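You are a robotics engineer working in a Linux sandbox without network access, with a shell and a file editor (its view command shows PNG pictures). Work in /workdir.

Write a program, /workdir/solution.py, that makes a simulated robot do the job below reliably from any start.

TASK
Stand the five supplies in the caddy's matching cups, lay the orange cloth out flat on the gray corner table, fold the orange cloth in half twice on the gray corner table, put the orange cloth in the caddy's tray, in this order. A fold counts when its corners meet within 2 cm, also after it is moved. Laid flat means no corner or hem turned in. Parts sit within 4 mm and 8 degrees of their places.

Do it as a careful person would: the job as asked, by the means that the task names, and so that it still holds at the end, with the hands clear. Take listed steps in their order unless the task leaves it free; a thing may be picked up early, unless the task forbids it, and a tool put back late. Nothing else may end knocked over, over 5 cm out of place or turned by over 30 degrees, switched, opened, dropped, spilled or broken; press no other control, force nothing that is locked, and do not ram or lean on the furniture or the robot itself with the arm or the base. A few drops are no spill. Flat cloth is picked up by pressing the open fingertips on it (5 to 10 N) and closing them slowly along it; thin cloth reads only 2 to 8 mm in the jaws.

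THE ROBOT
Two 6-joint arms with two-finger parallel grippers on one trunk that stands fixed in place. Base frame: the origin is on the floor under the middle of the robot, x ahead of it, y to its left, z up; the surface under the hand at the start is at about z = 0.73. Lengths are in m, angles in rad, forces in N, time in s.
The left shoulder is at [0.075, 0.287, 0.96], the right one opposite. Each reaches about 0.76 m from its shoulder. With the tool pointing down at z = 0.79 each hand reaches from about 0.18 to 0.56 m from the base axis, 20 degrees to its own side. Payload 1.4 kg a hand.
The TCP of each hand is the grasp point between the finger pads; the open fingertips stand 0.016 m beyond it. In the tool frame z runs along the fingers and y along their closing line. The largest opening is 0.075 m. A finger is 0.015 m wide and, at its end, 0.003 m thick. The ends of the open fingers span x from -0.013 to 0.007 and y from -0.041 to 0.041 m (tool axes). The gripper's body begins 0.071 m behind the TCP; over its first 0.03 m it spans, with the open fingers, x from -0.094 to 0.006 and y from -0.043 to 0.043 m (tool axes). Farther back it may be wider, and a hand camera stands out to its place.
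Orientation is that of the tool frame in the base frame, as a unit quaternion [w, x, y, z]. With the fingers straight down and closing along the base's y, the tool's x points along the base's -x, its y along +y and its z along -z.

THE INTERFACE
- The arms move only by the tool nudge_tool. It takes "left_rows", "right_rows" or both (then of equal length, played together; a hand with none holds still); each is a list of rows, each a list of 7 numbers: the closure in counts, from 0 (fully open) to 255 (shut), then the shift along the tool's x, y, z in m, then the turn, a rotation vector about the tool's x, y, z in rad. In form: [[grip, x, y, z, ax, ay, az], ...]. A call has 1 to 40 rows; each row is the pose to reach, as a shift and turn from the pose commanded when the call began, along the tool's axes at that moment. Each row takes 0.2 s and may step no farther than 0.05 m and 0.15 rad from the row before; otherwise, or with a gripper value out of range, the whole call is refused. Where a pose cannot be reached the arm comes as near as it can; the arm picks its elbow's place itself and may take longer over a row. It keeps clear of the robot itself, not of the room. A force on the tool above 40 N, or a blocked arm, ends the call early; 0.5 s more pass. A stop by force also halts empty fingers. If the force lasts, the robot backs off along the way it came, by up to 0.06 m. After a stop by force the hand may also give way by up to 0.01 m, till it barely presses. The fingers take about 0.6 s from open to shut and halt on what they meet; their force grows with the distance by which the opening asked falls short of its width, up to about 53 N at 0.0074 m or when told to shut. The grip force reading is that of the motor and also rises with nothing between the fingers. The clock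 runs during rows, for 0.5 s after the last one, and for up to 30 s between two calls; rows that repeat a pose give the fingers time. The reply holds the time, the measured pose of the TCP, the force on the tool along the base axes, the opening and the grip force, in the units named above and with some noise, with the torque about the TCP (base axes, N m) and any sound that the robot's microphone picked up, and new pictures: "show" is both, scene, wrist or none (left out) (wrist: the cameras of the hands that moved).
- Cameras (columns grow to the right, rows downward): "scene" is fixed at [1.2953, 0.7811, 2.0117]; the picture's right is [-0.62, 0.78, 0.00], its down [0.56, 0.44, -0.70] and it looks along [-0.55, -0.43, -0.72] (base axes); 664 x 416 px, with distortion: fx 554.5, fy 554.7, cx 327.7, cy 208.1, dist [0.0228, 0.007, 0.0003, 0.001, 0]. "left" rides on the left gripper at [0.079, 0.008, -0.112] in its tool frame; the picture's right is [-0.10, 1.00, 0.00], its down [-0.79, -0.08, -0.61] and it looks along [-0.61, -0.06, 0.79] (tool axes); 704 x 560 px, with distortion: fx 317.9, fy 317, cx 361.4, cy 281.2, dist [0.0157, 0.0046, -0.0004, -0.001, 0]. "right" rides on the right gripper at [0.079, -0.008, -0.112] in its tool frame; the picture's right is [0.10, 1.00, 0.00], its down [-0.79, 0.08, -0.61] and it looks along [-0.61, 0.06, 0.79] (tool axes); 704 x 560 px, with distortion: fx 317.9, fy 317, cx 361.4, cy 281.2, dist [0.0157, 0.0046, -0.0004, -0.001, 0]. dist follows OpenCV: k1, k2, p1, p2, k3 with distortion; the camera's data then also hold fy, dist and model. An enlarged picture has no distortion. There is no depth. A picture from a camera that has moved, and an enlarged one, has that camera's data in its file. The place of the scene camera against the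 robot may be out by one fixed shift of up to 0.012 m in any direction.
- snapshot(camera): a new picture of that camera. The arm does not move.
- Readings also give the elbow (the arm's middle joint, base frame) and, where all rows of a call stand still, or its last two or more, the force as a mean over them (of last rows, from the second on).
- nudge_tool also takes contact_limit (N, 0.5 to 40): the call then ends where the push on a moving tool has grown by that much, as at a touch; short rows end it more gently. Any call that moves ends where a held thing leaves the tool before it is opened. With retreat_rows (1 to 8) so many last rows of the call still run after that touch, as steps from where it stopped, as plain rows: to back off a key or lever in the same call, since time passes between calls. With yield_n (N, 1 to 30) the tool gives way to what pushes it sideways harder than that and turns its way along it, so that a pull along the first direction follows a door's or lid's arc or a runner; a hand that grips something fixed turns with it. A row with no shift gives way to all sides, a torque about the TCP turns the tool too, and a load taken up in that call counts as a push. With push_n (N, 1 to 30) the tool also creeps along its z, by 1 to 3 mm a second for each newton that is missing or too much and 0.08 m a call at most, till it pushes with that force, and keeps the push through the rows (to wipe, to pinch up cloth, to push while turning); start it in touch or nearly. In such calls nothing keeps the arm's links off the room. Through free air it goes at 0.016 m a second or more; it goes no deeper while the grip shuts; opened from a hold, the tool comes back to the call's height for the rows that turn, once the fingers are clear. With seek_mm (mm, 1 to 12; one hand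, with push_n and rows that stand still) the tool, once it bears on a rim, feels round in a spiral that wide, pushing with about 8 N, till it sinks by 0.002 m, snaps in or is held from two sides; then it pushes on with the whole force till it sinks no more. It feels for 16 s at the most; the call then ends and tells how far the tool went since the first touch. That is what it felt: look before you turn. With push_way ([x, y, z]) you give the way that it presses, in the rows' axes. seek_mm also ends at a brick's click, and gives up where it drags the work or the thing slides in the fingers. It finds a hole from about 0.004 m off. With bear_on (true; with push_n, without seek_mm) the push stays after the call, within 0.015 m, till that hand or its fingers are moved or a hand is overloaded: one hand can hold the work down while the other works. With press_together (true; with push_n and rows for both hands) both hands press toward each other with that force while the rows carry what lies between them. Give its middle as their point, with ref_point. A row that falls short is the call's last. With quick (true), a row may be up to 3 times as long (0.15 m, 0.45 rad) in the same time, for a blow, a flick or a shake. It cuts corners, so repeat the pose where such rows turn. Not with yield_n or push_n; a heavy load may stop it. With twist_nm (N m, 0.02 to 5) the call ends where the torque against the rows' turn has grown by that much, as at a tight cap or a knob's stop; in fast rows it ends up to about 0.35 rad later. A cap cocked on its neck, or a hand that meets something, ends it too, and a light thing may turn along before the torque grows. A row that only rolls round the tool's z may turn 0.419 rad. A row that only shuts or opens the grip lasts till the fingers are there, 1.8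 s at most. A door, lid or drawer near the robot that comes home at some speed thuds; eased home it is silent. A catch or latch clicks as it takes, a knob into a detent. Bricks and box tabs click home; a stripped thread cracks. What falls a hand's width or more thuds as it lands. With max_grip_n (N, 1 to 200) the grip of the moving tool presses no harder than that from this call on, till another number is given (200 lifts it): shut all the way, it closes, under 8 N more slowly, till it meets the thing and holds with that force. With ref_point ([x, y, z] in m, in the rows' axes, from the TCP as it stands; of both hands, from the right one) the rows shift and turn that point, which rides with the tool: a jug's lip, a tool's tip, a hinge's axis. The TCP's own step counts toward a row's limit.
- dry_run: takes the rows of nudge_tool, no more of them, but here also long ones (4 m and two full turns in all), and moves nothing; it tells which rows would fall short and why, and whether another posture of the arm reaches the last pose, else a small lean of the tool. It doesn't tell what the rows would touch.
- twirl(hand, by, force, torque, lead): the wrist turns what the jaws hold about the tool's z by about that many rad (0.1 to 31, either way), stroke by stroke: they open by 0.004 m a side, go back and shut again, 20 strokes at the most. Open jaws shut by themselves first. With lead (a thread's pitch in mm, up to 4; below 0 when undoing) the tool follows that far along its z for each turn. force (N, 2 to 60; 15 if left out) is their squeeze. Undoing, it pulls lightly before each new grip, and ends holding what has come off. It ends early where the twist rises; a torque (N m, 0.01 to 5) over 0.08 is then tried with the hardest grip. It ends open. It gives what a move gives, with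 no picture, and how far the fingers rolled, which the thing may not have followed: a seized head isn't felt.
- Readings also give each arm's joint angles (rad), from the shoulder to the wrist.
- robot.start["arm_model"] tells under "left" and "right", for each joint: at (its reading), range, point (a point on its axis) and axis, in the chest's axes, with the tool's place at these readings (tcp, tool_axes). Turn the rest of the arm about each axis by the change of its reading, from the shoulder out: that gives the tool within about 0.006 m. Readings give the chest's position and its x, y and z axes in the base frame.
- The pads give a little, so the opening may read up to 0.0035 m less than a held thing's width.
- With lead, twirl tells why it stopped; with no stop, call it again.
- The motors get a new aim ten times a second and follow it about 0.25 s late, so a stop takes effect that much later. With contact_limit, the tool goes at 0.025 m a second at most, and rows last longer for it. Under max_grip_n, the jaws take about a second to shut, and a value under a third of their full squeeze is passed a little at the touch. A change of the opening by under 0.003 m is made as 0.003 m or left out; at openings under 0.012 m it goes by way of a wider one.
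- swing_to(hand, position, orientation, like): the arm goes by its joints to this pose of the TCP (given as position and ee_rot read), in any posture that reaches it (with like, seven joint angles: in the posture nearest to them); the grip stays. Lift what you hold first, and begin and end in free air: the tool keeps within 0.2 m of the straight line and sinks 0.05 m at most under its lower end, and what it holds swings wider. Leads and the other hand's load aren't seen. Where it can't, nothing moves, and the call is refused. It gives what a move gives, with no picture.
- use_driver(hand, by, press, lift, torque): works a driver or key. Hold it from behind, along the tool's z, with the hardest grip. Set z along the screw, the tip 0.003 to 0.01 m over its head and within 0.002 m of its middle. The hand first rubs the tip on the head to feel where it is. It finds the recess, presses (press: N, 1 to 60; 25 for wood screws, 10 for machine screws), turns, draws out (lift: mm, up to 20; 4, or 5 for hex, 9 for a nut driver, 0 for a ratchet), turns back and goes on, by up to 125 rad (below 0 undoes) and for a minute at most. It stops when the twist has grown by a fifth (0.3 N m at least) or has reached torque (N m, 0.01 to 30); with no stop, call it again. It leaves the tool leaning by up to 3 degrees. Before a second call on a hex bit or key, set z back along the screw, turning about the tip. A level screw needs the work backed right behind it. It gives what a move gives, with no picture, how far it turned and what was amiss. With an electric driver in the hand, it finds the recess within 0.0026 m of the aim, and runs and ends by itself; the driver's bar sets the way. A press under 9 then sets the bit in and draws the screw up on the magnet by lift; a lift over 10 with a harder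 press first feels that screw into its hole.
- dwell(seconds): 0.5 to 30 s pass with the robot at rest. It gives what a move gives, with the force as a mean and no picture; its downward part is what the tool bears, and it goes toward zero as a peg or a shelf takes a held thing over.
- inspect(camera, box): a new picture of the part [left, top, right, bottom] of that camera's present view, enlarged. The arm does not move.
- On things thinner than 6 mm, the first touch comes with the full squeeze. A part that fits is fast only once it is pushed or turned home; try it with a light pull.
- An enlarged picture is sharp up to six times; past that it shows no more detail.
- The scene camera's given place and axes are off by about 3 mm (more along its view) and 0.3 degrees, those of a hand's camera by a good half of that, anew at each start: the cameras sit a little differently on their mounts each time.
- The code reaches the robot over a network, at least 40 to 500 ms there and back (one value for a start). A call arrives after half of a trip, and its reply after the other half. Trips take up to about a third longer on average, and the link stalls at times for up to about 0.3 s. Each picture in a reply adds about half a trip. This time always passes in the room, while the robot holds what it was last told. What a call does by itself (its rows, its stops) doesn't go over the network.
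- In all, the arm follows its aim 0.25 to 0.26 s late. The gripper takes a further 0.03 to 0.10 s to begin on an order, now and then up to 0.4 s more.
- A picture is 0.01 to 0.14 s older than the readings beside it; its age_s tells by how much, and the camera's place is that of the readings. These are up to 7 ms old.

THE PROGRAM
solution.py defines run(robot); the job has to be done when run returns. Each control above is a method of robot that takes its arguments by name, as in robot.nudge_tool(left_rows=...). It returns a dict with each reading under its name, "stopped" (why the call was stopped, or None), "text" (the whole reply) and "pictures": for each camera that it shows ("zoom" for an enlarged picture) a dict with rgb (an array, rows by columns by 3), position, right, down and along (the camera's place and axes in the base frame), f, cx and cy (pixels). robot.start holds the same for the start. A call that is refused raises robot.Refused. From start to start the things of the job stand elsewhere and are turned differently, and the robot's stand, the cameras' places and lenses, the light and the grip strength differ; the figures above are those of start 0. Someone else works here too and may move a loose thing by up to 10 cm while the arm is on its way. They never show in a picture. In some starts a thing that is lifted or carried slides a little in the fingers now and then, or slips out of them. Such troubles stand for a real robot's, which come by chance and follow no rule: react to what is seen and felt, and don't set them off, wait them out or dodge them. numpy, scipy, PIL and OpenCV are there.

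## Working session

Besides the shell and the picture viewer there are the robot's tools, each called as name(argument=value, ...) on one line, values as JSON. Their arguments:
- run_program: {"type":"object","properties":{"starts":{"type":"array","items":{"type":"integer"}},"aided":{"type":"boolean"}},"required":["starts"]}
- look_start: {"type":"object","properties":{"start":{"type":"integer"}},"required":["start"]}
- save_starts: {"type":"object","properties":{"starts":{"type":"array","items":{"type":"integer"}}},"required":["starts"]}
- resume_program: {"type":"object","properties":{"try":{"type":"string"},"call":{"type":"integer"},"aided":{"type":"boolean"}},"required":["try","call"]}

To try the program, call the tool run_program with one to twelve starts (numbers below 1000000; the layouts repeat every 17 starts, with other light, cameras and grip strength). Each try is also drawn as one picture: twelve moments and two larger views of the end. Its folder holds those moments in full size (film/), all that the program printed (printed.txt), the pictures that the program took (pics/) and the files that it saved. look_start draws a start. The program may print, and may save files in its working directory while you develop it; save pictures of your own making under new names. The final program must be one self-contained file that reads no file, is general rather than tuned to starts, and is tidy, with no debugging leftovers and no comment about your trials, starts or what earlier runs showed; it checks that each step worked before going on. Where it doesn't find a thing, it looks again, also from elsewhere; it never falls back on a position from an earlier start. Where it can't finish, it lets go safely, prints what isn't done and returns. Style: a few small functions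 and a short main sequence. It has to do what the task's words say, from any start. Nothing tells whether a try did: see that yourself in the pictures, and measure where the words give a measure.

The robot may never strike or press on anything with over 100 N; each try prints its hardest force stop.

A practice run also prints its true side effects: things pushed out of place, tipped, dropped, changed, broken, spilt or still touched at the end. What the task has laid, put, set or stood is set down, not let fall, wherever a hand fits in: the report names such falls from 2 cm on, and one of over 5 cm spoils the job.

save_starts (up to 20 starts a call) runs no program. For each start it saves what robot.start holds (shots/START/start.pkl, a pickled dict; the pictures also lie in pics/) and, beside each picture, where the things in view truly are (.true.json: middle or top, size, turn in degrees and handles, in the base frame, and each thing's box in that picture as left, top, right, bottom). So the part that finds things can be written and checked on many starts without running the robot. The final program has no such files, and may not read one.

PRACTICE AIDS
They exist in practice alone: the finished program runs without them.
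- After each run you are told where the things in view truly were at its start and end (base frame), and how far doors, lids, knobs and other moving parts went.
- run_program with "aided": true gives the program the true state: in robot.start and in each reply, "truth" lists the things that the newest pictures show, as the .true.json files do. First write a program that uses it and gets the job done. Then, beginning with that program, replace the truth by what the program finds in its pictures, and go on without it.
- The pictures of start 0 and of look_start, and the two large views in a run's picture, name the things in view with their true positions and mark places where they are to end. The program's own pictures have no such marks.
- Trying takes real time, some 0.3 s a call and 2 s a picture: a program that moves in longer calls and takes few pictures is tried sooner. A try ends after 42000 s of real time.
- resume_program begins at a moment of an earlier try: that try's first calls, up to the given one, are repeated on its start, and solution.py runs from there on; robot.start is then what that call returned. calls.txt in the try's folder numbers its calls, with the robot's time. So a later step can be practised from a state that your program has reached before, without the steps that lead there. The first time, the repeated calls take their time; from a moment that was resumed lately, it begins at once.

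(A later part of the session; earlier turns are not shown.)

```bash
cd /workdir; cat src/b_find.py src/c_plan.py
```

```text
# ---------------------------------------------------------------- finding the supplies

BEVEL = .001


class Supply:
    """A round body with a cap. Its place is six numbers: its middle, then its axis toward the cap."""

    def __init__(self, name, colour, length, radius, seam, cap_radius, grip):
        self.name, self.colour, self.radius, self.half = name, colour, radius, length / 2
        self.seam, self.grip = seam - self.half, grip - self.half
        self.sections = ([(-self.half, self.half, radius)] if cap_radius == radius else
                         [(-self.half, self.seam, radius), (self.seam, self.half, cap_radius)])
        self.place, self.done, self.doubts = None, False, 0

    def resting(self, point, heading=None, z=TABLE + .003):
        """Its place when it stands at the point, or lies there with its cap toward `heading`."""
        return np.r_[level(point, z + self.half), UP] if heading is None else np.r_[level(point, z + self.radius), way(heading)]

    def in_cup(self, caddy):
        return self.resting(caddy[0] + caddy[1] @ [CUPS[self.colour][0], CUP_ROW, 0], z=TABLE + FLOOR)

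    def surface(self, place):
        """Points that cover its sides."""
        out = np.array([way(angle) for angle in np.arange(16) * np.pi / 8])
        points = [h * UP + radius * out for low, high, radius in self.sections for h in np.linspace(low, high, 2 + int((high - low) / .006))]
        return place[:3] + np.concatenate(points) @ body_axes(place).T

    def outline(self, places, eye):
        """For each place, the silhouette of each section as a loop of points."""
        middle, axis = places[:, None, :3], unit(places[:, None, 3:])
        along = ((eye - middle) * axis).sum(2, keepdims=True)
        near = eye - middle - along * axis
        arc, side, loops = np.linspace(-.9, .9, 9)[:, None], np.linspace(.07, .93, 7)[:, None], []
        for low, high, radius in self.sections:
            edge = np.arccos(np.minimum(radius / norm(near), 1))[..., None]
            end = lambda faces_eye: np.where(faces_eye, np.pi - (np.pi - edge) * arc, edge * arc)
            angle = np.concatenate([end(along < low), edge + 0 * side, end(along > high)[:, ::-1], 0 * side - edge], 1)
            low, high = (at + sign * BEVEL * np.minimum(1, abs(along - at) / norm(near)[..., None]) for at, sign in ((low, 1), (high, -1)))
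            height = low + (high - low) * np.r_[0 * arc, side, 0 * arc + 1, side[::-1]]
            loops.append(middle + height * axis + radius * (np.cos(angle) * unit(near) + np.sin(angle) * np.cross(axis, unit(near))))
        return np.stack(loops, 1)

    def match(self, view, places, blur, inside=True):
        """How well the view's edges, and the colour inside them, bear out each place: up to 1, and 0 where nothing can be seen."""
        layers = view.layers(self.colour, blur)
        loops = view.project(self.outline(places, view.eye))
        out = unit(np.roll(loops, -1, 2) - np.roll(loops, 1, 2))[..., ::-1] * [-1, 1] * blur
        core = (loops + loops.mean(2, keepdims=True)) / 2
        inner, outer, core, free = (cv2.remap(image, np.float32(at).reshape(len(places), -1, 2), None, cv2.INTER_LINEAR) for image, at in
                                    ((layers, loops - out), (layers, loops + out), (layers, core), (view.free, loops)))
        step = norm(inner[..., :3] - outer[..., :3])
        value = .45 * step / (step + 25) + .5 * (inner[..., 3] - outer[..., 3]) + inside * (.3 * core[..., 3] - .25)
        return 2 * (value * free).mean(1) / (free.mean(1) + .1)

    def fit(self, views, place, cov, blurs, inside=True):
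        """The place near the given one that fits the views best, and its match in each."""
        prior = np.linalg.inv(cov)

        def score(places, step):
            off = places - place
            return sum(self.match(view, places, blurs[step], inside) for view in views) - .004 * (off @ prior * off).sum(1)

        found = cross_entropy(score, place, cov, [.0002] * 3 + [.003] * 3, len(blurs), 400)
        root, loops = np.linalg.cholesky(prior).T, lambda view, x: view.project(self.outline(x[None], view.eye))[0]
        for reach in 4, 3, 2:
            edges = [trace(view, at.reshape(-1, 2), unit(np.roll(at, -1, 1) - np.roll(at, 1, 1)).reshape(-1, 2), reach)
                     for view in views for at in [loops(view, found)]]

            def misses(x):
                off = [((loops(view, x).reshape(-1, 2) - at) * normals).sum(1)[ok] for view, (at, normals, ok) in zip(views, edges)]
                return np.r_[np.concatenate([np.sign(d) * np.sqrt(np.log1p((4 * d / reach) ** 2)) for d in off]), root @ (x - place)]

            found = least_squares(misses, found, x_scale=np.sqrt(np.diag(cov)), max_nfev=8).x
        found[3:] = unit(found[3:])
        return found, np.array([self.match(view, found[None], 1.5, inside)[0] for view in views])

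    def seam_depth(self, view, place):
        """How dark a line shows where the cap's seam would be."""
        near = unit(np.cross(place[3:], np.cross(view.eye - place[:3], place[3:])))
        ring = self.radius * turn(np.linspace(-.7, .7, 9)[:, None] * place[3:]) @ near
        pixels = view.project(place[:3] + ring + (self.seam + np.arange(-.006, .006, .0005))[:, None, None] * place[3:])
        bright = (sample(np.float32(view.rgb.max(2)), pixels) * sample(view.free, pixels)).mean(1)
        return (np.minimum(bright[:-10], bright[10:]) - bright[5:-5]).max()

    def hot_spots(self, views, caddy, heights):
        """The spots of the table over which, at these heights, the views show most of its colour."""
        cell, votes, count = .005, 0, .7 * len(heights)
        grid = plane(TABLE, cell)
        for view, height in itertools.product(views, heights):
            pixels = view.project(grid + height * UP)
            votes, count = votes + sample(view.colour(self.colour), pixels), count + sample(view.free, pixels)
        searched = (norm((grid - self.in_cup(caddy)[:3])[..., :2]) > self.radius + .015) & (norm(grid - views[0].arm.shoulder) < .67)
        votes = np.float32(votes / count * searched)
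        peaks = cv2.GaussianBlur(votes, (0, 0), .7 * self.radius / cell) - cv2.GaussianBlur(votes, (0, 0), 3 * self.radius / cell)
        for _ in range(6 if self.colour == 'white' else 2):
            peak = grid.reshape(-1, 3)[peaks.argmax()]
            peaks[norm(grid - peak) < .04] = 0
            yield peak

    def find(self, views, caddy):
        """Searches the views for it, standing or lying, and notes its place if it is there."""
        results = []
        for headings, heights in ([None], self.half * np.array([.3, 1, 1.7])), (np.arange(0, np.pi, .26), [self.radius + .003]):
            for spot in self.hot_spots(views, caddy, heights):
                around = spot + plane(0, .006, (-.024, -.024), (.025, .025)).reshape(-1, 3)
                places = np.array([self.resting(point, heading) for point in around for heading in headings])
                scores = sum(self.match(view, places, 3) for view in views)
                results.append((scores.max(), places[scores.argmax()]))
        cov = np.diag([.005, .005, .004, .1, .1, .1]) ** 2
        fits = [self.fit(views, place, cov, (3, 3, 2, 2, 1.5, 1.5)) for _, place in sorted(results, key=lambda r: -r[0])[:2]]
        place, scores = max(fits, key=lambda fit: fit[1].sum())
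        if (scores > .55).sum() >= 2:
            self.place = self.checked(views, place)[0]

    def checked(self, views, place):
        """Its place near the given one, with the cap's end told anew if it lies, and its match."""
        lean = .012 if place[5] > .995 else .05
        cov = np.diag([.006, .006, .003, lean, lean, lean]) ** 2
        axes = [UP] if place[5] > .995 else [place[3:]] if place[5] > .6 else [place[3:], -place[3:]]
        fits = [self.fit(views, np.r_[place[:3], axis], cov, (4, 3, 3, 2, 2, 1.5)) for axis in axes]
        return max(fits, key=lambda fit: fit[1].sum() if len(self.sections) > 1 else sum(self.seam_depth(v, fit[0]) for v in views))


def body_axes(place):
    return frame_of(place[3:], way(heading_of(place[3:]) + np.pi / 2))


def new_supplies():
    return [Supply('oil bottle', 'blue', .070, .0105, .0515, .0065, .044),
            Supply('grease jar', 'yellow', .045, .021, .030, .021, .040),
            Supply('needle tube', 'red', .075, .008, .056, .008, .062),
            Supply('alcohol bottle', 'white', .095, .018, .077, .0113, .067),
            Supply('glue stick', 'purple', .085, .0125, .0665, .0125, .072)]


def soft_heap(views, caddy):
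    """Points that fill what every view shows as teal cloth."""
    grid = np.concatenate([plane(z, .012).reshape(-1, 3) for z in np.arange(TABLE + .01, TABLE + .13, .015)])
    teal = sum(sample(cv2.morphologyEx(v.colour('teal'), cv2.MORPH_CLOSE, np.ones((15, 15))), v.project(grid)) for v in views)
    seen = sum(sample(v.free, v.project(grid)) for v in views)
    return grid[(seen > 1) & (teal > .8 * seen) & (norm((grid - caddy[0])[:, :2]) > .19)]


def survey(rig, first=None):
    """Looks at one part of the table after another till every supply that is not in its cup has been seen."""
    arm, views = rig.right, []
    arm.opening = 0
    spots = [first] * (first is not None) + [(.44, -.5), (.29, -.53), rig.caddy[0], (.56, -.28), (.42, .08), (.3, -.7)]
    for spot in spots:
        point = level(spot, TABLE + .03)
        for swing in -.9, .9:
            heading = heading_of(point - arm.shoulder)
            if visit(rig, arm, (look_at(point, heading + swing * less, tilt, distance)
                                for less in (1, .6) for distance in (.4, .34) for tilt in (.2, .05, .35, .5, -.15))):
                views.append(rig.look(arm))
        for supply in rig.supplies:
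            if not supply.done and len(views) > 1:
                supply.find(views[-6:], rig.caddy)
        if all(s.done or s.place is not None for s in rig.supplies):
            break
    if not len(rig.soft):
        rig.soft = soft_heap(views, rig.caddy)


# ---------------------------------------------------------------- planning the grips

def in_hand(pose, place):
    return np.r_[(place[:3] - pose[0]) @ pose[1], place[3:] @ pose[1]]


def in_room(pose, held):
    return np.r_[pose[0] + pose[1] @ held[:3], pose[1] @ held[3:]]


def holding(place, held, spin):
    """The hand's pose when a supply that sits at `held` in the tool frame is at `place`, spun so far about its axis."""
    axes = body_axes(place) @ turn(spin * UP) @ frame_of(held[3:], [0, 1, 0]).T
    return place[:3] - axes @ held[:3], axes


def holdings(place, held):
    """The ways to hold it there: all round if it stands, else from above."""
    if place[5] > .9:
        return [holding(place, held, spin) for spin in np.arange(24) * np.pi / 12]
    return [min((holding(place, held, spin) for spin in (0, np.pi)), key=lambda pose: pose[1][2, 2])]


class Room:
    """What stands on the table, for a hand with the given opening to keep clear of."""

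    def __init__(self, rig, opening, besides=None):
        (origin, axes), (x, y) = rig.caddy, PLATE
        corners = np.array([(-x, -y), (x, -y), (x, TRAY_END), (-x, TRAY_END), (-x, -y), (-x, CUP_ROW), (x, CUP_ROW)])
        walls = np.concatenate([np.linspace(corners[k], corners[k + 1], 30) for k in (0, 1, 2, 3, 5)])
        self.supplies = [s.surface(s.in_cup(rig.caddy) if s.done else s.place) for s in rig.supplies
                         if s is not besides and (s.done or s.place is not None)]
        self.points = np.concatenate([rig.soft, origin + np.c_[walls, np.full(len(walls), RIM - .004)] @ axes.T, *self.supplies])
        self.give = .02 * (np.arange(len(self.points)) < len(rig.soft))
        parts = hand_parts(opening)
        self.faces = [np.unique(ConvexHull(part).equations.round(5), axis=0) for part in parts]
        self.corners = np.concatenate(parts[2:])

    def gap(self, pose, floor=TABLE + .008):
        """The least gap between the hand and anything on the table, or the given floor."""
        p, axes = pose
        near = norm(self.points - p) < .25
        local = np.c_[(self.points[near] - p) @ axes, np.ones(near.sum())].T
        gaps = [((faces @ local).max(0) + self.give[near]).min(initial=1) for faces in self.faces]
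        return min(*gaps, p[2] + (self.corners @ axes[2]).min() - floor)


class Planner:
    """Chooses how the right hand takes one supply and where it sets it down, clear of everything else."""

    def __init__(self, rig, supply):
        self.rig, self.supply, self.opening = rig, supply, 2 * supply.radius + .016
        self.room, (origin, axes) = Room(rig, self.opening, supply), rig.caddy
        spots = origin + np.array([(0, -.035, 0), (-.04, -.045, 0), (.04, -.045, 0), (0, 0, 0), (0, -.07, 0)]) @ axes.T
        self.spots = [spot for spot in spots if all(norm((other - spot)[:, :2]).min() > .06 for other in self.room.supplies)]

    def cost(self, pose):
        """Grows as the hand comes near things, leans, rolls or has far to go, and as the arm stretches."""
        (p, axes), arm = pose, self.rig.right
        wrist = p - .2 * axes[:, 2] - arm.shoulder
        if norm(wrist[:2]) > max(.44, norm((p - arm.shoulder)[:2]) + .02):  # it would swing out over unseen ground
            return np.inf
        near, stretch = max(0, .012 - self.room.gap(pose)) / .004, np.clip((norm(wrist) - .465) / .01, 0, 7)
        roll = 1 - axes[:2, 0] @ unit((arm.shoulder - p)[:2])
        return near ** 2 + stretch + 6 * (1 + axes[2, 2]) + .3 * roll + 3 * apart((p, arm.pose[1]), pose)

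    def cheapest(self, options, limit):
        """Of options that are tuples of poses, the cheapest one under the limit that the arm can reach."""
        arm = self.rig.right
        for cost, poses in sorted(((sum(map(self.cost, poses)), poses) for poses in options), key=lambda o: o[0]):
            if cost >= limit:
                break
            if all(arm.reaches(raised(pose, up)) for pose in poses for up in (.035, 0)):
                if all(self.rig.allows({arm: arm.route(pose, TRANSIT)}) for pose in poses):
                    return cost, poses[0]
        return np.inf, None

    def grips(self, place, angle, along):
        """Poses that grip the supply `along` its axis from its middle, with the fingers at this angle to it."""
        axis = np.array([-np.sin(angle), 0, -np.cos(angle)])
        return [raised(pose, .005 * (place[5] <= .9)) for pose in holdings(place, np.r_[-along * axis, axis])]

    def releases(self, goal, held):
        supply, floor = self.supply, TABLE + FLOOR
        if goal == 'cup':
            return [(pose,) for pose in holdings(supply.in_cup(self.rig.caddy), held)]
        if goal == 'stand':
            return [(pose,) for spot in self.spots for pose in holdings(supply.resting(spot, z=floor), held)]
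        places = [supply.resting(spot, heading, floor) for spot in self.spots for heading in np.arange(12) * np.pi / 6]
        return [(*holdings(place, held), *self.grips(place, -.8, supply.grip)) for place in places]

    def plan(self):
        """Cost, grip and goal: straight to the cup, else stood in the tray, else laid there the right way round."""
        supply, best = self.supply, (np.inf, None, None)
        if supply.place[5] > .9:
            upright = [(angle, supply.grip) for angle in (0, .15, .3, .45, -.2, .6, .75)]
            stages = ('cup', upright, 0), ('stand', upright, 10)
        else:
            across = [(side * np.pi / 2 + tilt, along) for tilt in (0, .25, -.25, .5) for side in (1, -1) for along in (0, .015, -.015)]
            stages = ('stand', [(angle, supply.grip) for angle in (-.8, -.72, -.88)], 0), ('lay', across, 8)
        for goal, choices, detour in stages:
            for angle, along in choices:
                limit = min(best[0], 60) - detour
                taking, grip = self.cheapest(zip(self.grips(supply.place, angle, along)), limit)
                if grip:
                    leaving, release = self.cheapest(self.releases(goal, in_hand(grip, supply.place)), limit - taking)
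                    if release:
                        best = taking + leaving + detour, grip, goal
        return best
```

```bash
cd /workdir; ls runs | tail -15; ls runs/046_start656 runs/046_start663; cat runs/046_start656/printed.txt; cat runs/046_start663/printed.txt; wc -l src/*
```

```text
045_start649
045_start650
045_start651
046_start652
046_start653
046_start654
046_start655
046_start656
046_start657
046_start658
046_start659
046_start660
046_start661
046_start662
046_start663
runs/046_start656:
calls.txt
film
film.png
pics
printed.txt
solution.py

runs/046_start663:
calls.txt
film
film.png
pics
printed.txt
solution.py
Not done: stand the glue stick in its cup
Not done: stand the alcohol bottle in its cup, stand the glue stick in its cup
  587 src/a_base.py
  165 src/b_find.py
  111 src/c_plan.py
  244 src/d_supplies.py
  107 src/e_see.py
  195 src/f_touch.py
  294 src/g_fold.py
   26 src/h_main.py
 1729 total
```

```bash
cd /workdir; cat src/d_supplies.py
```

```text
# ---------------------------------------------------------------- standing the supplies in their cups

def following(pose, old, new):
    """The pose moved along with a supply that goes from the old place to the new one."""
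    swing = turn(np.cross(old[3:], new[3:]))
    return new[:3] + swing @ (pose[0] - old[:3]), swing @ pose[1]


def holds(arm, supply):
    return abs(arm.width - 2 * supply.radius + .001) < .005


def take(rig, supply, grip, opening):
    """Checks the supply's place from close by and grips it. Returns where it sits in the hand, or None."""
    arm, old = rig.right, supply.place
    arm.opening, heading = opening, heading_of(-grip[1][:, 0])
    radial, tilt = heading_of(grip[0] - arm.shoulder), np.clip(np.arcsin(-grip[1][2, 0]), 0, .2)
    visit(rig, arm, (look_at(level(old, max(old[2], TABLE + .03)), h, tilt + more, .24, .3)
                     for h in (heading, radial) for more in (0, .15, .3, .45)))
    place, (match,) = supply.checked([rig.look(arm)], old)
    supply.place = place if match > (.47 if supply.colour == 'white' else .57) else None
    if supply.place is None or place[3:] @ old[3:] < .95:
        return None
    grip = following(grip, old, place)
    rig.move({arm: [arm.leaned((level(grip[0], TABLE + .13), grip[1])), raised(grip, .04)]})
    rig.settle({arm: raised(grip, .04)}, .004, 2)
    rig.move({arm: [grip]}, step=.012)
    rig.settle({arm: grip}, .003, 3)
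    held = in_hand(arm.pose, place) * [1, 0, 1, 1, 0, 1]
    rig.set_fingers([arm], 0, max_grip_n=45)
    supply.place = None
    return held if holds(arm, supply) else None


def watch(rig, release):
    """Sets the left hand where its camera sees the right one's work aslant from the left, and leaves it room for that."""
    (left, right), heading = rig.arms, heading_of(rig.caddy[1][:, 1])
    left.opening = 0
    for distance, swing, tilt in itertools.product((.42, .47, .37), (-.95, -1.2, -.7, -1.5), (.55, .7, .4)):
        pose = look_at(level(release[0], TABLE + .05), heading + swing, tilt, distance, .33)
        path = left.reaches(pose, .07) and left.route(pose, TRANSIT)
        if path and rig.allows({left: path + [pose], right: [right.pose] * len(path) + [release]}):
            rig.move({left: path}, step=.045)
            return


def sighted(rig, supply, place):
    """The views of the carrying and the watching hand, with their poses refined by the caddy, and what hides the place from the latter."""
    side, own = rig.look(rig.left), rig.look(rig.right)
    rig.cov[:3, :3] += np.diag([.002, .002, .01]) ** 2  # a touch shifts the caddy
    sight_caddy(rig, [side, own], [supply.surface(place)])
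    others = [s.surface(s.in_cup(rig.caddy)) for s in rig.supplies if s.done and s is not supply]
    return own, side, rig.right.shapes() + [points for points in others if norm(points.mean(0) - side.eye) < norm(place[:3] - side.eye)]


def regard(rig, supply, held):
    """Looks at the supply in the hand with both cameras. Returns where it now sits and the correction of the hand's pose."""
    own, side, in_front = sighted(rig, supply, in_room(rig.right.pose, held))
    views, fits = [own.without([], hand=False), side.without(in_front)], []
    for wide in .6, 2.5:
        spread = np.kron(np.eye(2), own.pose[1]) * [.003 * wide, .0015, .005 * wide, .06 * wide, .015, .06 * wide]
        place, matches = supply.fit(views, in_room(own.pose, held), spread @ spread.T, (6, 4, 4, 3, 2, 2), inside=False)
        fits.append((matches.sum() - .05 * wide, in_hand(own.pose, place)))
    return max(fits, key=lambda fit: fit[0])[1], own.correction


class Landing:
    """The last centimetres of the held supply's way to its seat."""

    def __init__(self, rig, supply, held, correction, seat):
        self.rig, self.arm, self.supply, self.held, self.correction, self.seat = rig, rig.right, supply, held, correction, seat
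        self.owed = 0.  # how far the hand has been sent down without going

    @property
    def foot(self):
        place = in_room(twisted(self.arm.pose, self.correction), self.held)
        return place[:3] - self.supply.half * place[3:]

    @property
    def off(self):
        """From where the foot belongs to where it is."""
        return self.foot - self.seat[:3] + self.supply.half * self.seat[3:]

    def steer(self, *shifts):
        self.rig.play({self.arm: [self.arm.steering(self.foot, shift) for shift in shifts]})

    @property
    def borne(self):
        return self.owed > .02 or self.owed > .003 and self.arm.push > 2.5

    def aim(self, height):
        """Sinks to just over this height above the seat, closing in on the middle meanwhile."""
        for _ in range(6):
            gap = self.off[2] - height
            if norm(self.off[:2]) < .002 and gap < .007:
                return
            shift = level(-self.off, -np.clip(.6 * (gap - .003), 0, .008) if gap > .001 else .006)
            self.steer(shift / 2, shift)

    def sink(self, stroke):
        before = self.off[2]
        self.steer(-stroke / 2 * UP, -stroke * UP)
        self.owed = max(self.owed + stroke + 2 * (self.off[2] - before), 0)

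    def enter(self):
        """Lowers it into its cup, sliding it about under a light push if it rests on the rim. Tells whether it went in."""
        self.aim(RIM - FLOOR)
        for spot in [np.zeros(3)] + [radius * way(angle) for radius in (.0035, .007) for angle in np.arange(7) * np.pi / 3.5]:
            for _ in range(12 if not spot.any() else 3):
                miss, before = (spot - self.off)[:2], self.off[2]
                if before < .0065:
                    return True
                if norm(miss) > .0012 and (before > .0135 or self.borne):
                    self.steer(miss * (1 + .7 * self.borne))
                    self.owed = max(self.owed + 2 * min(self.off[2] - before + .001, 0), 0)
                elif self.borne:
                    break
                if not self.borne:
                    self.sink(.005)
        return self.off[2] < .01

    def rest(self):
        """Goes down till it is there or something bears it, and takes the push off."""
        for _ in range(12):
            if self.off[2] > -.007 and not self.borne:
                self.sink(np.clip(self.off[2], .003, .007))
        self.steer(np.clip(self.arm.push / 450, .002, .01) * UP)


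def insert(rig, supply, held, correction, release):
    """Stands the supply in its cup, looking anew if it stays on the rim. Returns where it then sits in the hand."""
    arm, depth = rig.right, RIM - FLOOR
    for _ in range(3):
        if (release[1] @ held[3:])[2] < .93 or not holds(arm, supply):
            break
        upright = twisted(following(release, in_room(release, held), supply.in_cup(rig.caddy)), -correction)
        rig.move({arm: [raised(upright, depth + .026), raised(upright, depth + .016)]}, step=.02)
        landing = Landing(rig, supply, held, sighted(rig, supply, in_room(arm.pose, held))[0].correction, supply.in_cup(rig.caddy))
        if norm(landing.off[:2]) < .015 and holds(arm, supply):
            supply.done = landing.enter()
            if supply.done:
                landing.rest()
                break
        rig.move({arm: [raised(arm.pose, .02 + landing.owed), arm.leaned(raised(upright, .07 + landing.owed))]}, step=.015)
        held, correction = regard(rig, supply, held)
    return held


def set_down(rig, supply, held, correction, release, seat):
    """Lowers the supply to a seat on a flat surface."""
    arm, release = rig.right, twisted(following(release, in_room(release, held), seat), -correction)
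    rig.move({arm: [raised(release, .03), raised(release, .018)]}, step=.02)
    rig.settle({arm: raised(release, .012)}, .004, 2)
    Landing(rig, supply, held, correction, seat).rest()
    supply.place = seat if holds(arm, supply) else None


def put(rig, supply, held, goal, grip):
    """Carries the supply to its cup or the tray; the tray also takes what will not go in its cup, else it goes back."""
    arm, goals, home = rig.right, ['cup', 'cup', 'stand', 'stand', 'lay'], in_room(grip, held)
    for goal in goals[goals.index(goal):]:
        planner = Planner(rig, supply)
        release = holds(arm, supply) and planner.cheapest(planner.releases(goal, held), 99)[1]
        if not release:
            continue
        rig.move({arm: arm.route(arm.leaned(raised(release, .06)), TRANSIT)})
        seat, correction, caddy = in_room(release, held), np.zeros(6), rig.caddy
        if goal == 'lay':
            sight_caddy(rig, [rig.look(arm)], [supply.surface(in_room(arm.pose, held))])
        elif holds(arm, supply):
            watch(rig, release)
            held, correction = regard(rig, supply, held)
        as_planned = goal == 'lay' or apart(caddy, rig.caddy) < .015 and (release[1] @ held[3:])[2] > .97
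        if as_planned and holds(arm, supply):
            if goal != 'cup':
                return set_down(rig, supply, held, correction, release, np.r_[seat[:3] + rig.caddy[0] - caddy[0], seat[3:]])
            held = insert(rig, supply, held, correction, release)
            if supply.done:
                return
        park(rig, rig.left)
    if holds(arm, supply):
        rig.move({arm: arm.route(arm.leaned(raised(grip, .06)), TRANSIT)})
        set_down(rig, supply, held, np.zeros(6), grip, home)


def let_go(rig, opening):
    """Opens the right hand gently and draws it straight up."""
    arm = rig.right
    arm.opening = min(arm.width, opening)
    rig.set_fingers([arm], opening, 3)
    rig.move({arm: [arm.leaned(raised(arm.pose, up)) for up in (.05, .09)]}, step=.017)


def check_cup(rig, supply):
    """Looks whether the supply truly stands in its cup; if not, it is to be taken again."""
    own, side, in_front = sighted(rig, supply, supply.in_cup(rig.caddy))
    seat = supply.in_cup(rig.caddy)
    body = supply.surface(seat)
    cup = body[body[:, 2] < TABLE + RIM]
    views = own.without([cup]), side.without(in_front + [cup])
    fits = [supply.fit(views, seat + [0, 0, up, 0, 0, 0], np.diag([.003, .003, .003, lean, lean, .01]) ** 2, (4, 3, 3, 2, 2))
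            for up, lean in ((0, .02), (.016, .12))]
    (seated, aloft), place = (matches.sum() for _, matches in fits), fits[1][0]
    if supply.doubts < 2 and (aloft > seated + .4 and place[2] > seat[2] + .005 or max(seated, aloft) < .3):
        supply.done, supply.place, supply.doubts = False, place if aloft > .8 else None, supply.doubts + 1


def next_plan(rig):
    """Grip, goal and planner of the supply to be taken next, the standing and easy ones first."""
    plans = []
    for supply in sorted((s for s in rig.supplies if not s.done and s.place is not None), key=lambda s: s.place[5] < .9):
        planner = Planner(rig, supply)
        plans.append((*planner.plan(), planner))
        if plans[-1][0] < 5:
            break
    return min(plans, key=lambda plan: plan[0], default=[None] * 4)[1:]


def stand_supplies(rig):
    """Brings every supply to its cup."""
    last_seen, stuck = None, 0
    for _ in range(20):
        waiting = [s for s in rig.supplies if not s.done]
        if not waiting or stuck == 2:
            break
        if stuck or any(s.place is None for s in waiting):
            survey(rig, last_seen)
        grip, goal, planner = next_plan(rig)
        stuck = 0 if grip else stuck + 1
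        if not grip:
            park(rig, rig.right)
            continue
        supply, last_seen = planner.supply, planner.supply.place[:3]
        held = take(rig, supply, grip, planner.opening)
        if held is not None:
            put(rig, supply, held, goal, rig.right.pose)
        let_go(rig, planner.opening)
        if supply.done:
            check_cup(rig, supply)
        if rig.left.pose[0][1] < .35:
            park(rig, rig.left)
    park(rig, rig.right)
```

```bash
cd /workdir; cat src/b_find.py src/c_plan.py
```

```text
# ---------------------------------------------------------------- finding the supplies

BEVEL = .001


class Supply:
    """A round body with a cap. Its place is six numbers: its middle, then its axis toward the cap."""

    def __init__(self, name, colour, length, radius, seam, cap_radius, grip):
        self.name, self.colour, self.radius, self.half = name, colour, radius, length / 2
        self.seam, self.grip = seam - self.half, grip - self.half
        self.sections = ([(-self.half, self.half, radius)] if cap_radius == radius else
                         [(-self.half, self.seam, radius), (self.seam, self.half, cap_radius)])
        self.place, self.done, self.doubts = None, False, 0

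    def resting(self, point, heading=None, z=TABLE + .003):
        """Its place when it stands at the point, or lies there with its cap toward `heading`."""
        return np.r_[level(point, z + self.half), UP] if heading is None else np.r_[level(point, z + self.radius), way(heading)]

    def in_cup(self, caddy):
        return self.resting(caddy[0] + caddy[1] @ [CUPS[self.colour][0], CUP_ROW, 0], z=TABLE + FLOOR)

    def surface(self, place):
        """Points that cover its sides."""
        out = np.array([way(angle) for angle in np.arange(16) * np.pi / 8])
        points = [h * UP + radius * out for low, high, radius in self.sections for h in np.linspace(low, high, 2 + int((high - low) / .006))]
        return place[:3] + np.concatenate(points) @ body_axes(place).T

    def outline(self, places, eye):
        """For each place, the silhouette of each section as a loop of points."""
        middle, axis = places[:, None, :3], unit(places[:, None, 3:])
        along = ((eye - middle) * axis).sum(2, keepdims=True)
        near = eye - middle - along * axis
        arc, side, loops = np.linspace(-.9, .9, 9)[:, None], np.linspace(.07, .93, 7)[:, None], []
        for low, high, radius in self.sections:
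            edge = np.arccos(np.minimum(radius / norm(near), 1))[..., None]
            end = lambda faces_eye: np.where(faces_eye, np.pi - (np.pi - edge) * arc, edge * arc)
            angle = np.concatenate([end(along < low), edge + 0 * side, end(along > high)[:, ::-1], 0 * side - edge], 1)
            low, high = (at + sign * BEVEL * np.minimum(1, abs(along - at) / norm(near)[..., None]) for at, sign in ((low, 1), (high, -1)))
            height = low + (high - low) * np.r_[0 * arc, side, 0 * arc + 1, side[::-1]]
            loops.append(middle + height * axis + radius * (np.cos(angle) * unit(near) + np.sin(angle) * np.cross(axis, unit(near))))
        return np.stack(loops, 1)

    def match(self, view, places, blur, inside=True):
        """How well the view's edges, and the colour inside them, bear out each place: up to 1, and 0 where nothing can be seen."""
        layers = view.layers(self.colour, blur)
        loops = view.project(self.outline(places, view.eye))
        out = unit(np.roll(loops, -1, 2) - np.roll(loops, 1, 2))[..., ::-1] * [-1, 1] * blur
        core = (loops + loops.mean(2, keepdims=True)) / 2
        inner, outer, core, free = (cv2.remap(image, np.float32(at).reshape(len(places), -1, 2), None, cv2.INTER_LINEAR) for image, at in
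                                    ((layers, loops - out), (layers, loops + out), (layers, core), (view.free, loops)))
        step = norm(inner[..., :3] - outer[..., :3])
        value = .45 * step / (step + 25) + .5 * (inner[..., 3] - outer[..., 3]) + inside * (.3 * core[..., 3] - .25)
        return 2 * (value * free).mean(1) / (free.mean(1) + .1)

    def fit(self, views, place, cov, blurs, inside=True):
        """The place near the given one that fits the views best, and its match in each."""
        prior = np.linalg.inv(cov)

        def score(places, step):
            off = places - place
            return sum(self.match(view, places, blurs[step], inside) for view in views) - .004 * (off @ prior * off).sum(1)

        found = cross_entropy(score, place, cov, [.0002] * 3 + [.003] * 3, len(blurs), 400)
        root, loops = np.linalg.cholesky(prior).T, lambda view, x: view.project(self.outline(x[None], view.eye))[0]
        for reach in 4, 3, 2:
            edges = [trace(view, at.reshape(-1, 2), unit(np.roll(at, -1, 1) - np.roll(at, 1, 1)).reshape(-1, 2), reach)
                     for view in views for at in [loops(view, found)]]

            def misses(x):
                off = [((loops(view, x).reshape(-1, 2) - at) * normals).sum(1)[ok] for view, (at, normals, ok) in zip(views, edges)]
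                return np.r_[np.concatenate([np.sign(d) * np.sqrt(np.log1p((4 * d / reach) ** 2)) for d in off]), root @ (x - place)]

            found = least_squares(misses, found, x_scale=np.sqrt(np.diag(cov)), max_nfev=8).x
        found[3:] = unit(found[3:])
        return found, np.array([self.match(view, found[None], 1.5, inside)[0] for view in views])

    def seam_depth(self, view, place):
        """How dark a line shows where the cap's seam would be."""
        near = unit(np.cross(place[3:], np.cross(view.eye - place[:3], place[3:])))
        ring = self.radius * turn(np.linspace(-.7, .7, 9)[:, None] * place[3:]) @ near
        pixels = view.project(place[:3] + ring + (self.seam + np.arange(-.006, .006, .0005))[:, None, None] * place[3:])
        bright = (sample(np.float32(view.rgb.max(2)), pixels) * sample(view.free, pixels)).mean(1)
        return (np.minimum(bright[:-10], bright[10:]) - bright[5:-5]).max()

    def hot_spots(self, views, caddy, heights):
        """The spots of the table over which, at these heights, the views show most of its colour."""
        cell, votes, count = .005, 0, .7 * len(heights)
        grid = plane(TABLE, cell)
        for view, height in itertools.product(views, heights):
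            pixels = view.project(grid + height * UP)
            votes, count = votes + sample(view.colour(self.colour), pixels), count + sample(view.free, pixels)
        searched = (norm((grid - self.in_cup(caddy)[:3])[..., :2]) > self.radius + .015) & (norm(grid - views[0].arm.shoulder) < .67)
        votes = np.float32(votes / count * searched)
        peaks = cv2.GaussianBlur(votes, (0, 0), .7 * self.radius / cell) - cv2.GaussianBlur(votes, (0, 0), 3 * self.radius / cell)
        for _ in range(6 if self.colour == 'white' else 2):
            peak = grid.reshape(-1, 3)[peaks.argmax()]
            peaks[norm(grid - peak) < .04] = 0
            yield peak

    def find(self, views, caddy):
        """Searches the views for it, standing or lying, and notes its place if it is there."""
        results = []
        for headings, heights in ([None], self.half * np.array([.3, 1, 1.7])), (np.arange(0, np.pi, .26), [self.radius + .003]):
            for spot in self.hot_spots(views, caddy, heights):
                around = spot + plane(0, .006, (-.024, -.024), (.025, .025)).reshape(-1, 3)
                places = np.array([self.resting(point, heading) for point in around for heading in headings])
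                scores = sum(self.match(view, places, 3) for view in views)
                results.append((scores.max(), places[scores.argmax()]))
        cov = np.diag([.005, .005, .004, .1, .1, .1]) ** 2
        fits = [self.fit(views, place, cov, (3, 3, 2, 2, 1.5, 1.5)) for _, place in sorted(results, key=lambda r: -r[0])[:2]]
        place, scores = max(fits, key=lambda fit: fit[1].sum())
        if (scores > .55).sum() >= 2:
            self.place = self.checked(views, place)[0]

    def checked(self, views, place):
        """Its place near the given one, with the cap's end told anew if it lies, and its match."""
        lean = .012 if place[5] > .995 else .05
        cov = np.diag([.006, .006, .003, lean, lean, lean]) ** 2
        axes = [UP] if place[5] > .995 else [place[3:]] if place[5] > .6 else [place[3:], -place[3:]]
        fits = [self.fit(views, np.r_[place[:3], axis], cov, (4, 3, 3, 2, 2, 1.5)) for axis in axes]
        return max(fits, key=lambda fit: fit[1].sum() if len(self.sections) > 1 else sum(self.seam_depth(v, fit[0]) for v in views))


def body_axes(place):
    return frame_of(place[3:], way(heading_of(place[3:]) + np.pi / 2))


def new_supplies():
    return [Supply('oil bottle', 'blue', .070, .0105, .0515, .0065, .044),
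            Supply('grease jar', 'yellow', .045, .021, .030, .021, .040),
            Supply('needle tube', 'red', .075, .008, .056, .008, .062),
            Supply('alcohol bottle', 'white', .095, .018, .077, .0113, .067),
            Supply('glue stick', 'purple', .085, .0125, .0665, .0125, .072)]


def soft_heap(views, caddy):
    """Points that fill what every view shows as teal cloth."""
    grid = np.concatenate([plane(z, .012).reshape(-1, 3) for z in np.arange(TABLE + .01, TABLE + .13, .015)])
    teal = sum(sample(cv2.morphologyEx(v.colour('teal'), cv2.MORPH_CLOSE, np.ones((15, 15))), v.project(grid)) for v in views)
    seen = sum(sample(v.free, v.project(grid)) for v in views)
    return grid[(seen > 1) & (teal > .8 * seen) & (norm((grid - caddy[0])[:, :2]) > .19)]


def survey(rig, first=None):
    """Looks at one part of the table after another till every supply that is not in its cup has been seen."""
    arm, views = rig.right, []
    arm.opening = 0
    spots = [first] * (first is not None) + [(.44, -.5), (.29, -.53), rig.caddy[0], (.56, -.28), (.42, .08), (.3, -.7)]
    for spot in spots:
        point = level(spot, TABLE + .03)
        for swing in -.9, .9:
            heading = heading_of(point - arm.shoulder)
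            if visit(rig, arm, (look_at(point, heading + swing * less, tilt, distance)
                                for less in (1, .6) for distance in (.4, .34) for tilt in (.2, .05, .35, .5, -.15))):
                views.append(rig.look(arm))
        for supply in rig.supplies:
            if not supply.done and len(views) > 1:
                supply.find(views[-6:], rig.caddy)
        if all(s.done or s.place is not None for s in rig.supplies):
            break
    if not len(rig.soft):
        rig.soft = soft_heap(views, rig.caddy)


# ---------------------------------------------------------------- planning the grips

def in_hand(pose, place):
    return np.r_[(place[:3] - pose[0]) @ pose[1], place[3:] @ pose[1]]


def in_room(pose, held):
    return np.r_[pose[0] + pose[1] @ held[:3], pose[1] @ held[3:]]


def holding(place, held, spin):
    """The hand's pose when a supply that sits at `held` in the tool frame is at `place`, spun so far about its axis."""
    axes = body_axes(place) @ turn(spin * UP) @ frame_of(held[3:], [0, 1, 0]).T
    return place[:3] - axes @ held[:3], axes


def holdings(place, held):
    """The ways to hold it there: all round if it stands, else from above."""
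    if place[5] > .9:
        return [holding(place, held, spin) for spin in np.arange(24) * np.pi / 12]
    return [min((holding(place, held, spin) for spin in (0, np.pi)), key=lambda pose: pose[1][2, 2])]


class Room:
    """What stands on the table, for a hand with the given opening to keep clear of."""

    def __init__(self, rig, opening, besides=None):
        (origin, axes), (x, y) = rig.caddy, PLATE
        corners = np.array([(-x, -y), (x, -y), (x, TRAY_END), (-x, TRAY_END), (-x, -y), (-x, CUP_ROW), (x, CUP_ROW)])
        walls = np.concatenate([np.linspace(corners[k], corners[k + 1], 30) for k in (0, 1, 2, 3, 5)])
        self.supplies = [s.surface(s.in_cup(rig.caddy) if s.done else s.place) for s in rig.supplies
                         if s is not besides and (s.done or s.place is not None)]
        self.points = np.concatenate([rig.soft, origin + np.c_[walls, np.full(len(walls), RIM - .004)] @ axes.T, *self.supplies])
        self.give = .02 * (np.arange(len(self.points)) < len(rig.soft))
        parts = hand_parts(opening)
        self.faces = [np.unique(ConvexHull(part).equations.round(5), axis=0) for part in parts]
        self.corners = np.concatenate(parts[2:])

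    def gap(self, pose, floor=TABLE + .008):
        """The least gap between the hand and anything on the table, or the given floor."""
        p, axes = pose
        near = norm(self.points - p) < .25
        local = np.c_[(self.points[near] - p) @ axes, np.ones(near.sum())].T
        gaps = [((faces @ local).max(0) + self.give[near]).min(initial=1) for faces in self.faces]
        return min(*gaps, p[2] + (self.corners @ axes[2]).min() - floor)


class Planner:
    """Chooses how the right hand takes one supply and where it sets it down, clear of everything else."""

    def __init__(self, rig, supply):
        self.rig, self.supply, self.opening = rig, supply, 2 * supply.radius + .016
        self.room, (origin, axes) = Room(rig, self.opening, supply), rig.caddy
        spots = origin + np.array([(0, -.035, 0), (-.04, -.045, 0), (.04, -.045, 0), (0, 0, 0), (0, -.07, 0)]) @ axes.T
        self.spots = [spot for spot in spots if all(norm((other - spot)[:, :2]).min() > .06 for other in self.room.supplies)]

    def cost(self, pose):
        """Grows as the hand comes near things, leans, rolls or has far to go, and as the arm stretches."""
        (p, axes), arm = pose, self.rig.right
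        wrist = p - .2 * axes[:, 2] - arm.shoulder
        if norm(wrist[:2]) > max(.44, norm((p - arm.shoulder)[:2]) + .02):  # it would swing out over unseen ground
            return np.inf
        near, stretch = max(0, .012 - self.room.gap(pose)) / .004, np.clip((norm(wrist) - .465) / .01, 0, 7)
        roll = 1 - axes[:2, 0] @ unit((arm.shoulder - p)[:2])
        return near ** 2 + stretch + 6 * (1 + axes[2, 2]) + .3 * roll + 3 * apart((p, arm.pose[1]), pose)

    def cheapest(self, options, limit):
        """Of options that are tuples of poses, the cheapest one under the limit that the arm can reach."""
        arm = self.rig.right
        for cost, poses in sorted(((sum(map(self.cost, poses)), poses) for poses in options), key=lambda o: o[0]):
            if cost >= limit:
                break
            if all(arm.reaches(raised(pose, up)) for pose in poses for up in (.035, 0)):
                if all(self.rig.allows({arm: arm.route(pose, TRANSIT)}) for pose in poses):
                    return cost, poses[0]
        return np.inf, None

    def grips(self, place, angle, along):
        """Poses that grip the supply `along` its axis from its middle, with the fingers at this angle to it."""
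        axis = np.array([-np.sin(angle), 0, -np.cos(angle)])
        return [raised(pose, .005 * (place[5] <= .9)) for pose in holdings(place, np.r_[-along * axis, axis])]

    def releases(self, goal, held):
        supply, floor = self.supply, TABLE + FLOOR
        if goal == 'cup':
            return [(pose,) for pose in holdings(supply.in_cup(self.rig.caddy), held)]
        if goal == 'stand':
            return [(pose,) for spot in self.spots for pose in holdings(supply.resting(spot, z=floor), held)]
        places = [supply.resting(spot, heading, floor) for spot in self.spots for heading in np.arange(12) * np.pi / 6]
        return [(*holdings(place, held), *self.grips(place, -.8, supply.grip)) for place in places]

    def plan(self):
        """Cost, grip and goal: straight to the cup, else stood in the tray, else laid there the right way round."""
        supply, best = self.supply, (np.inf, None, None)
        if supply.place[5] > .9:
            upright = [(angle, supply.grip) for angle in (0, .15, .3, .45, -.2, .6, .75)]
            stages = ('cup', upright, 0), ('stand', upright, 10)
        else:
            across = [(side * np.pi / 2 + tilt, along) for tilt in (0, .25, -.25, .5) for side in (1, -1) for along in (0, .015, -.015)]
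            stages = ('stand', [(angle, supply.grip) for angle in (-.8, -.72, -.88)], 0), ('lay', across, 8)
        for goal, choices, detour in stages:
            for angle, along in choices:
                limit = min(best[0], 60) - detour
                taking, grip = self.cheapest(zip(self.grips(supply.place, angle, along)), limit)
                if grip:
                    leaving, release = self.cheapest(self.releases(goal, in_hand(grip, supply.place)), limit - taking)
                    if release:
                        best = taking + leaving + detour, grip, goal
        return best
```

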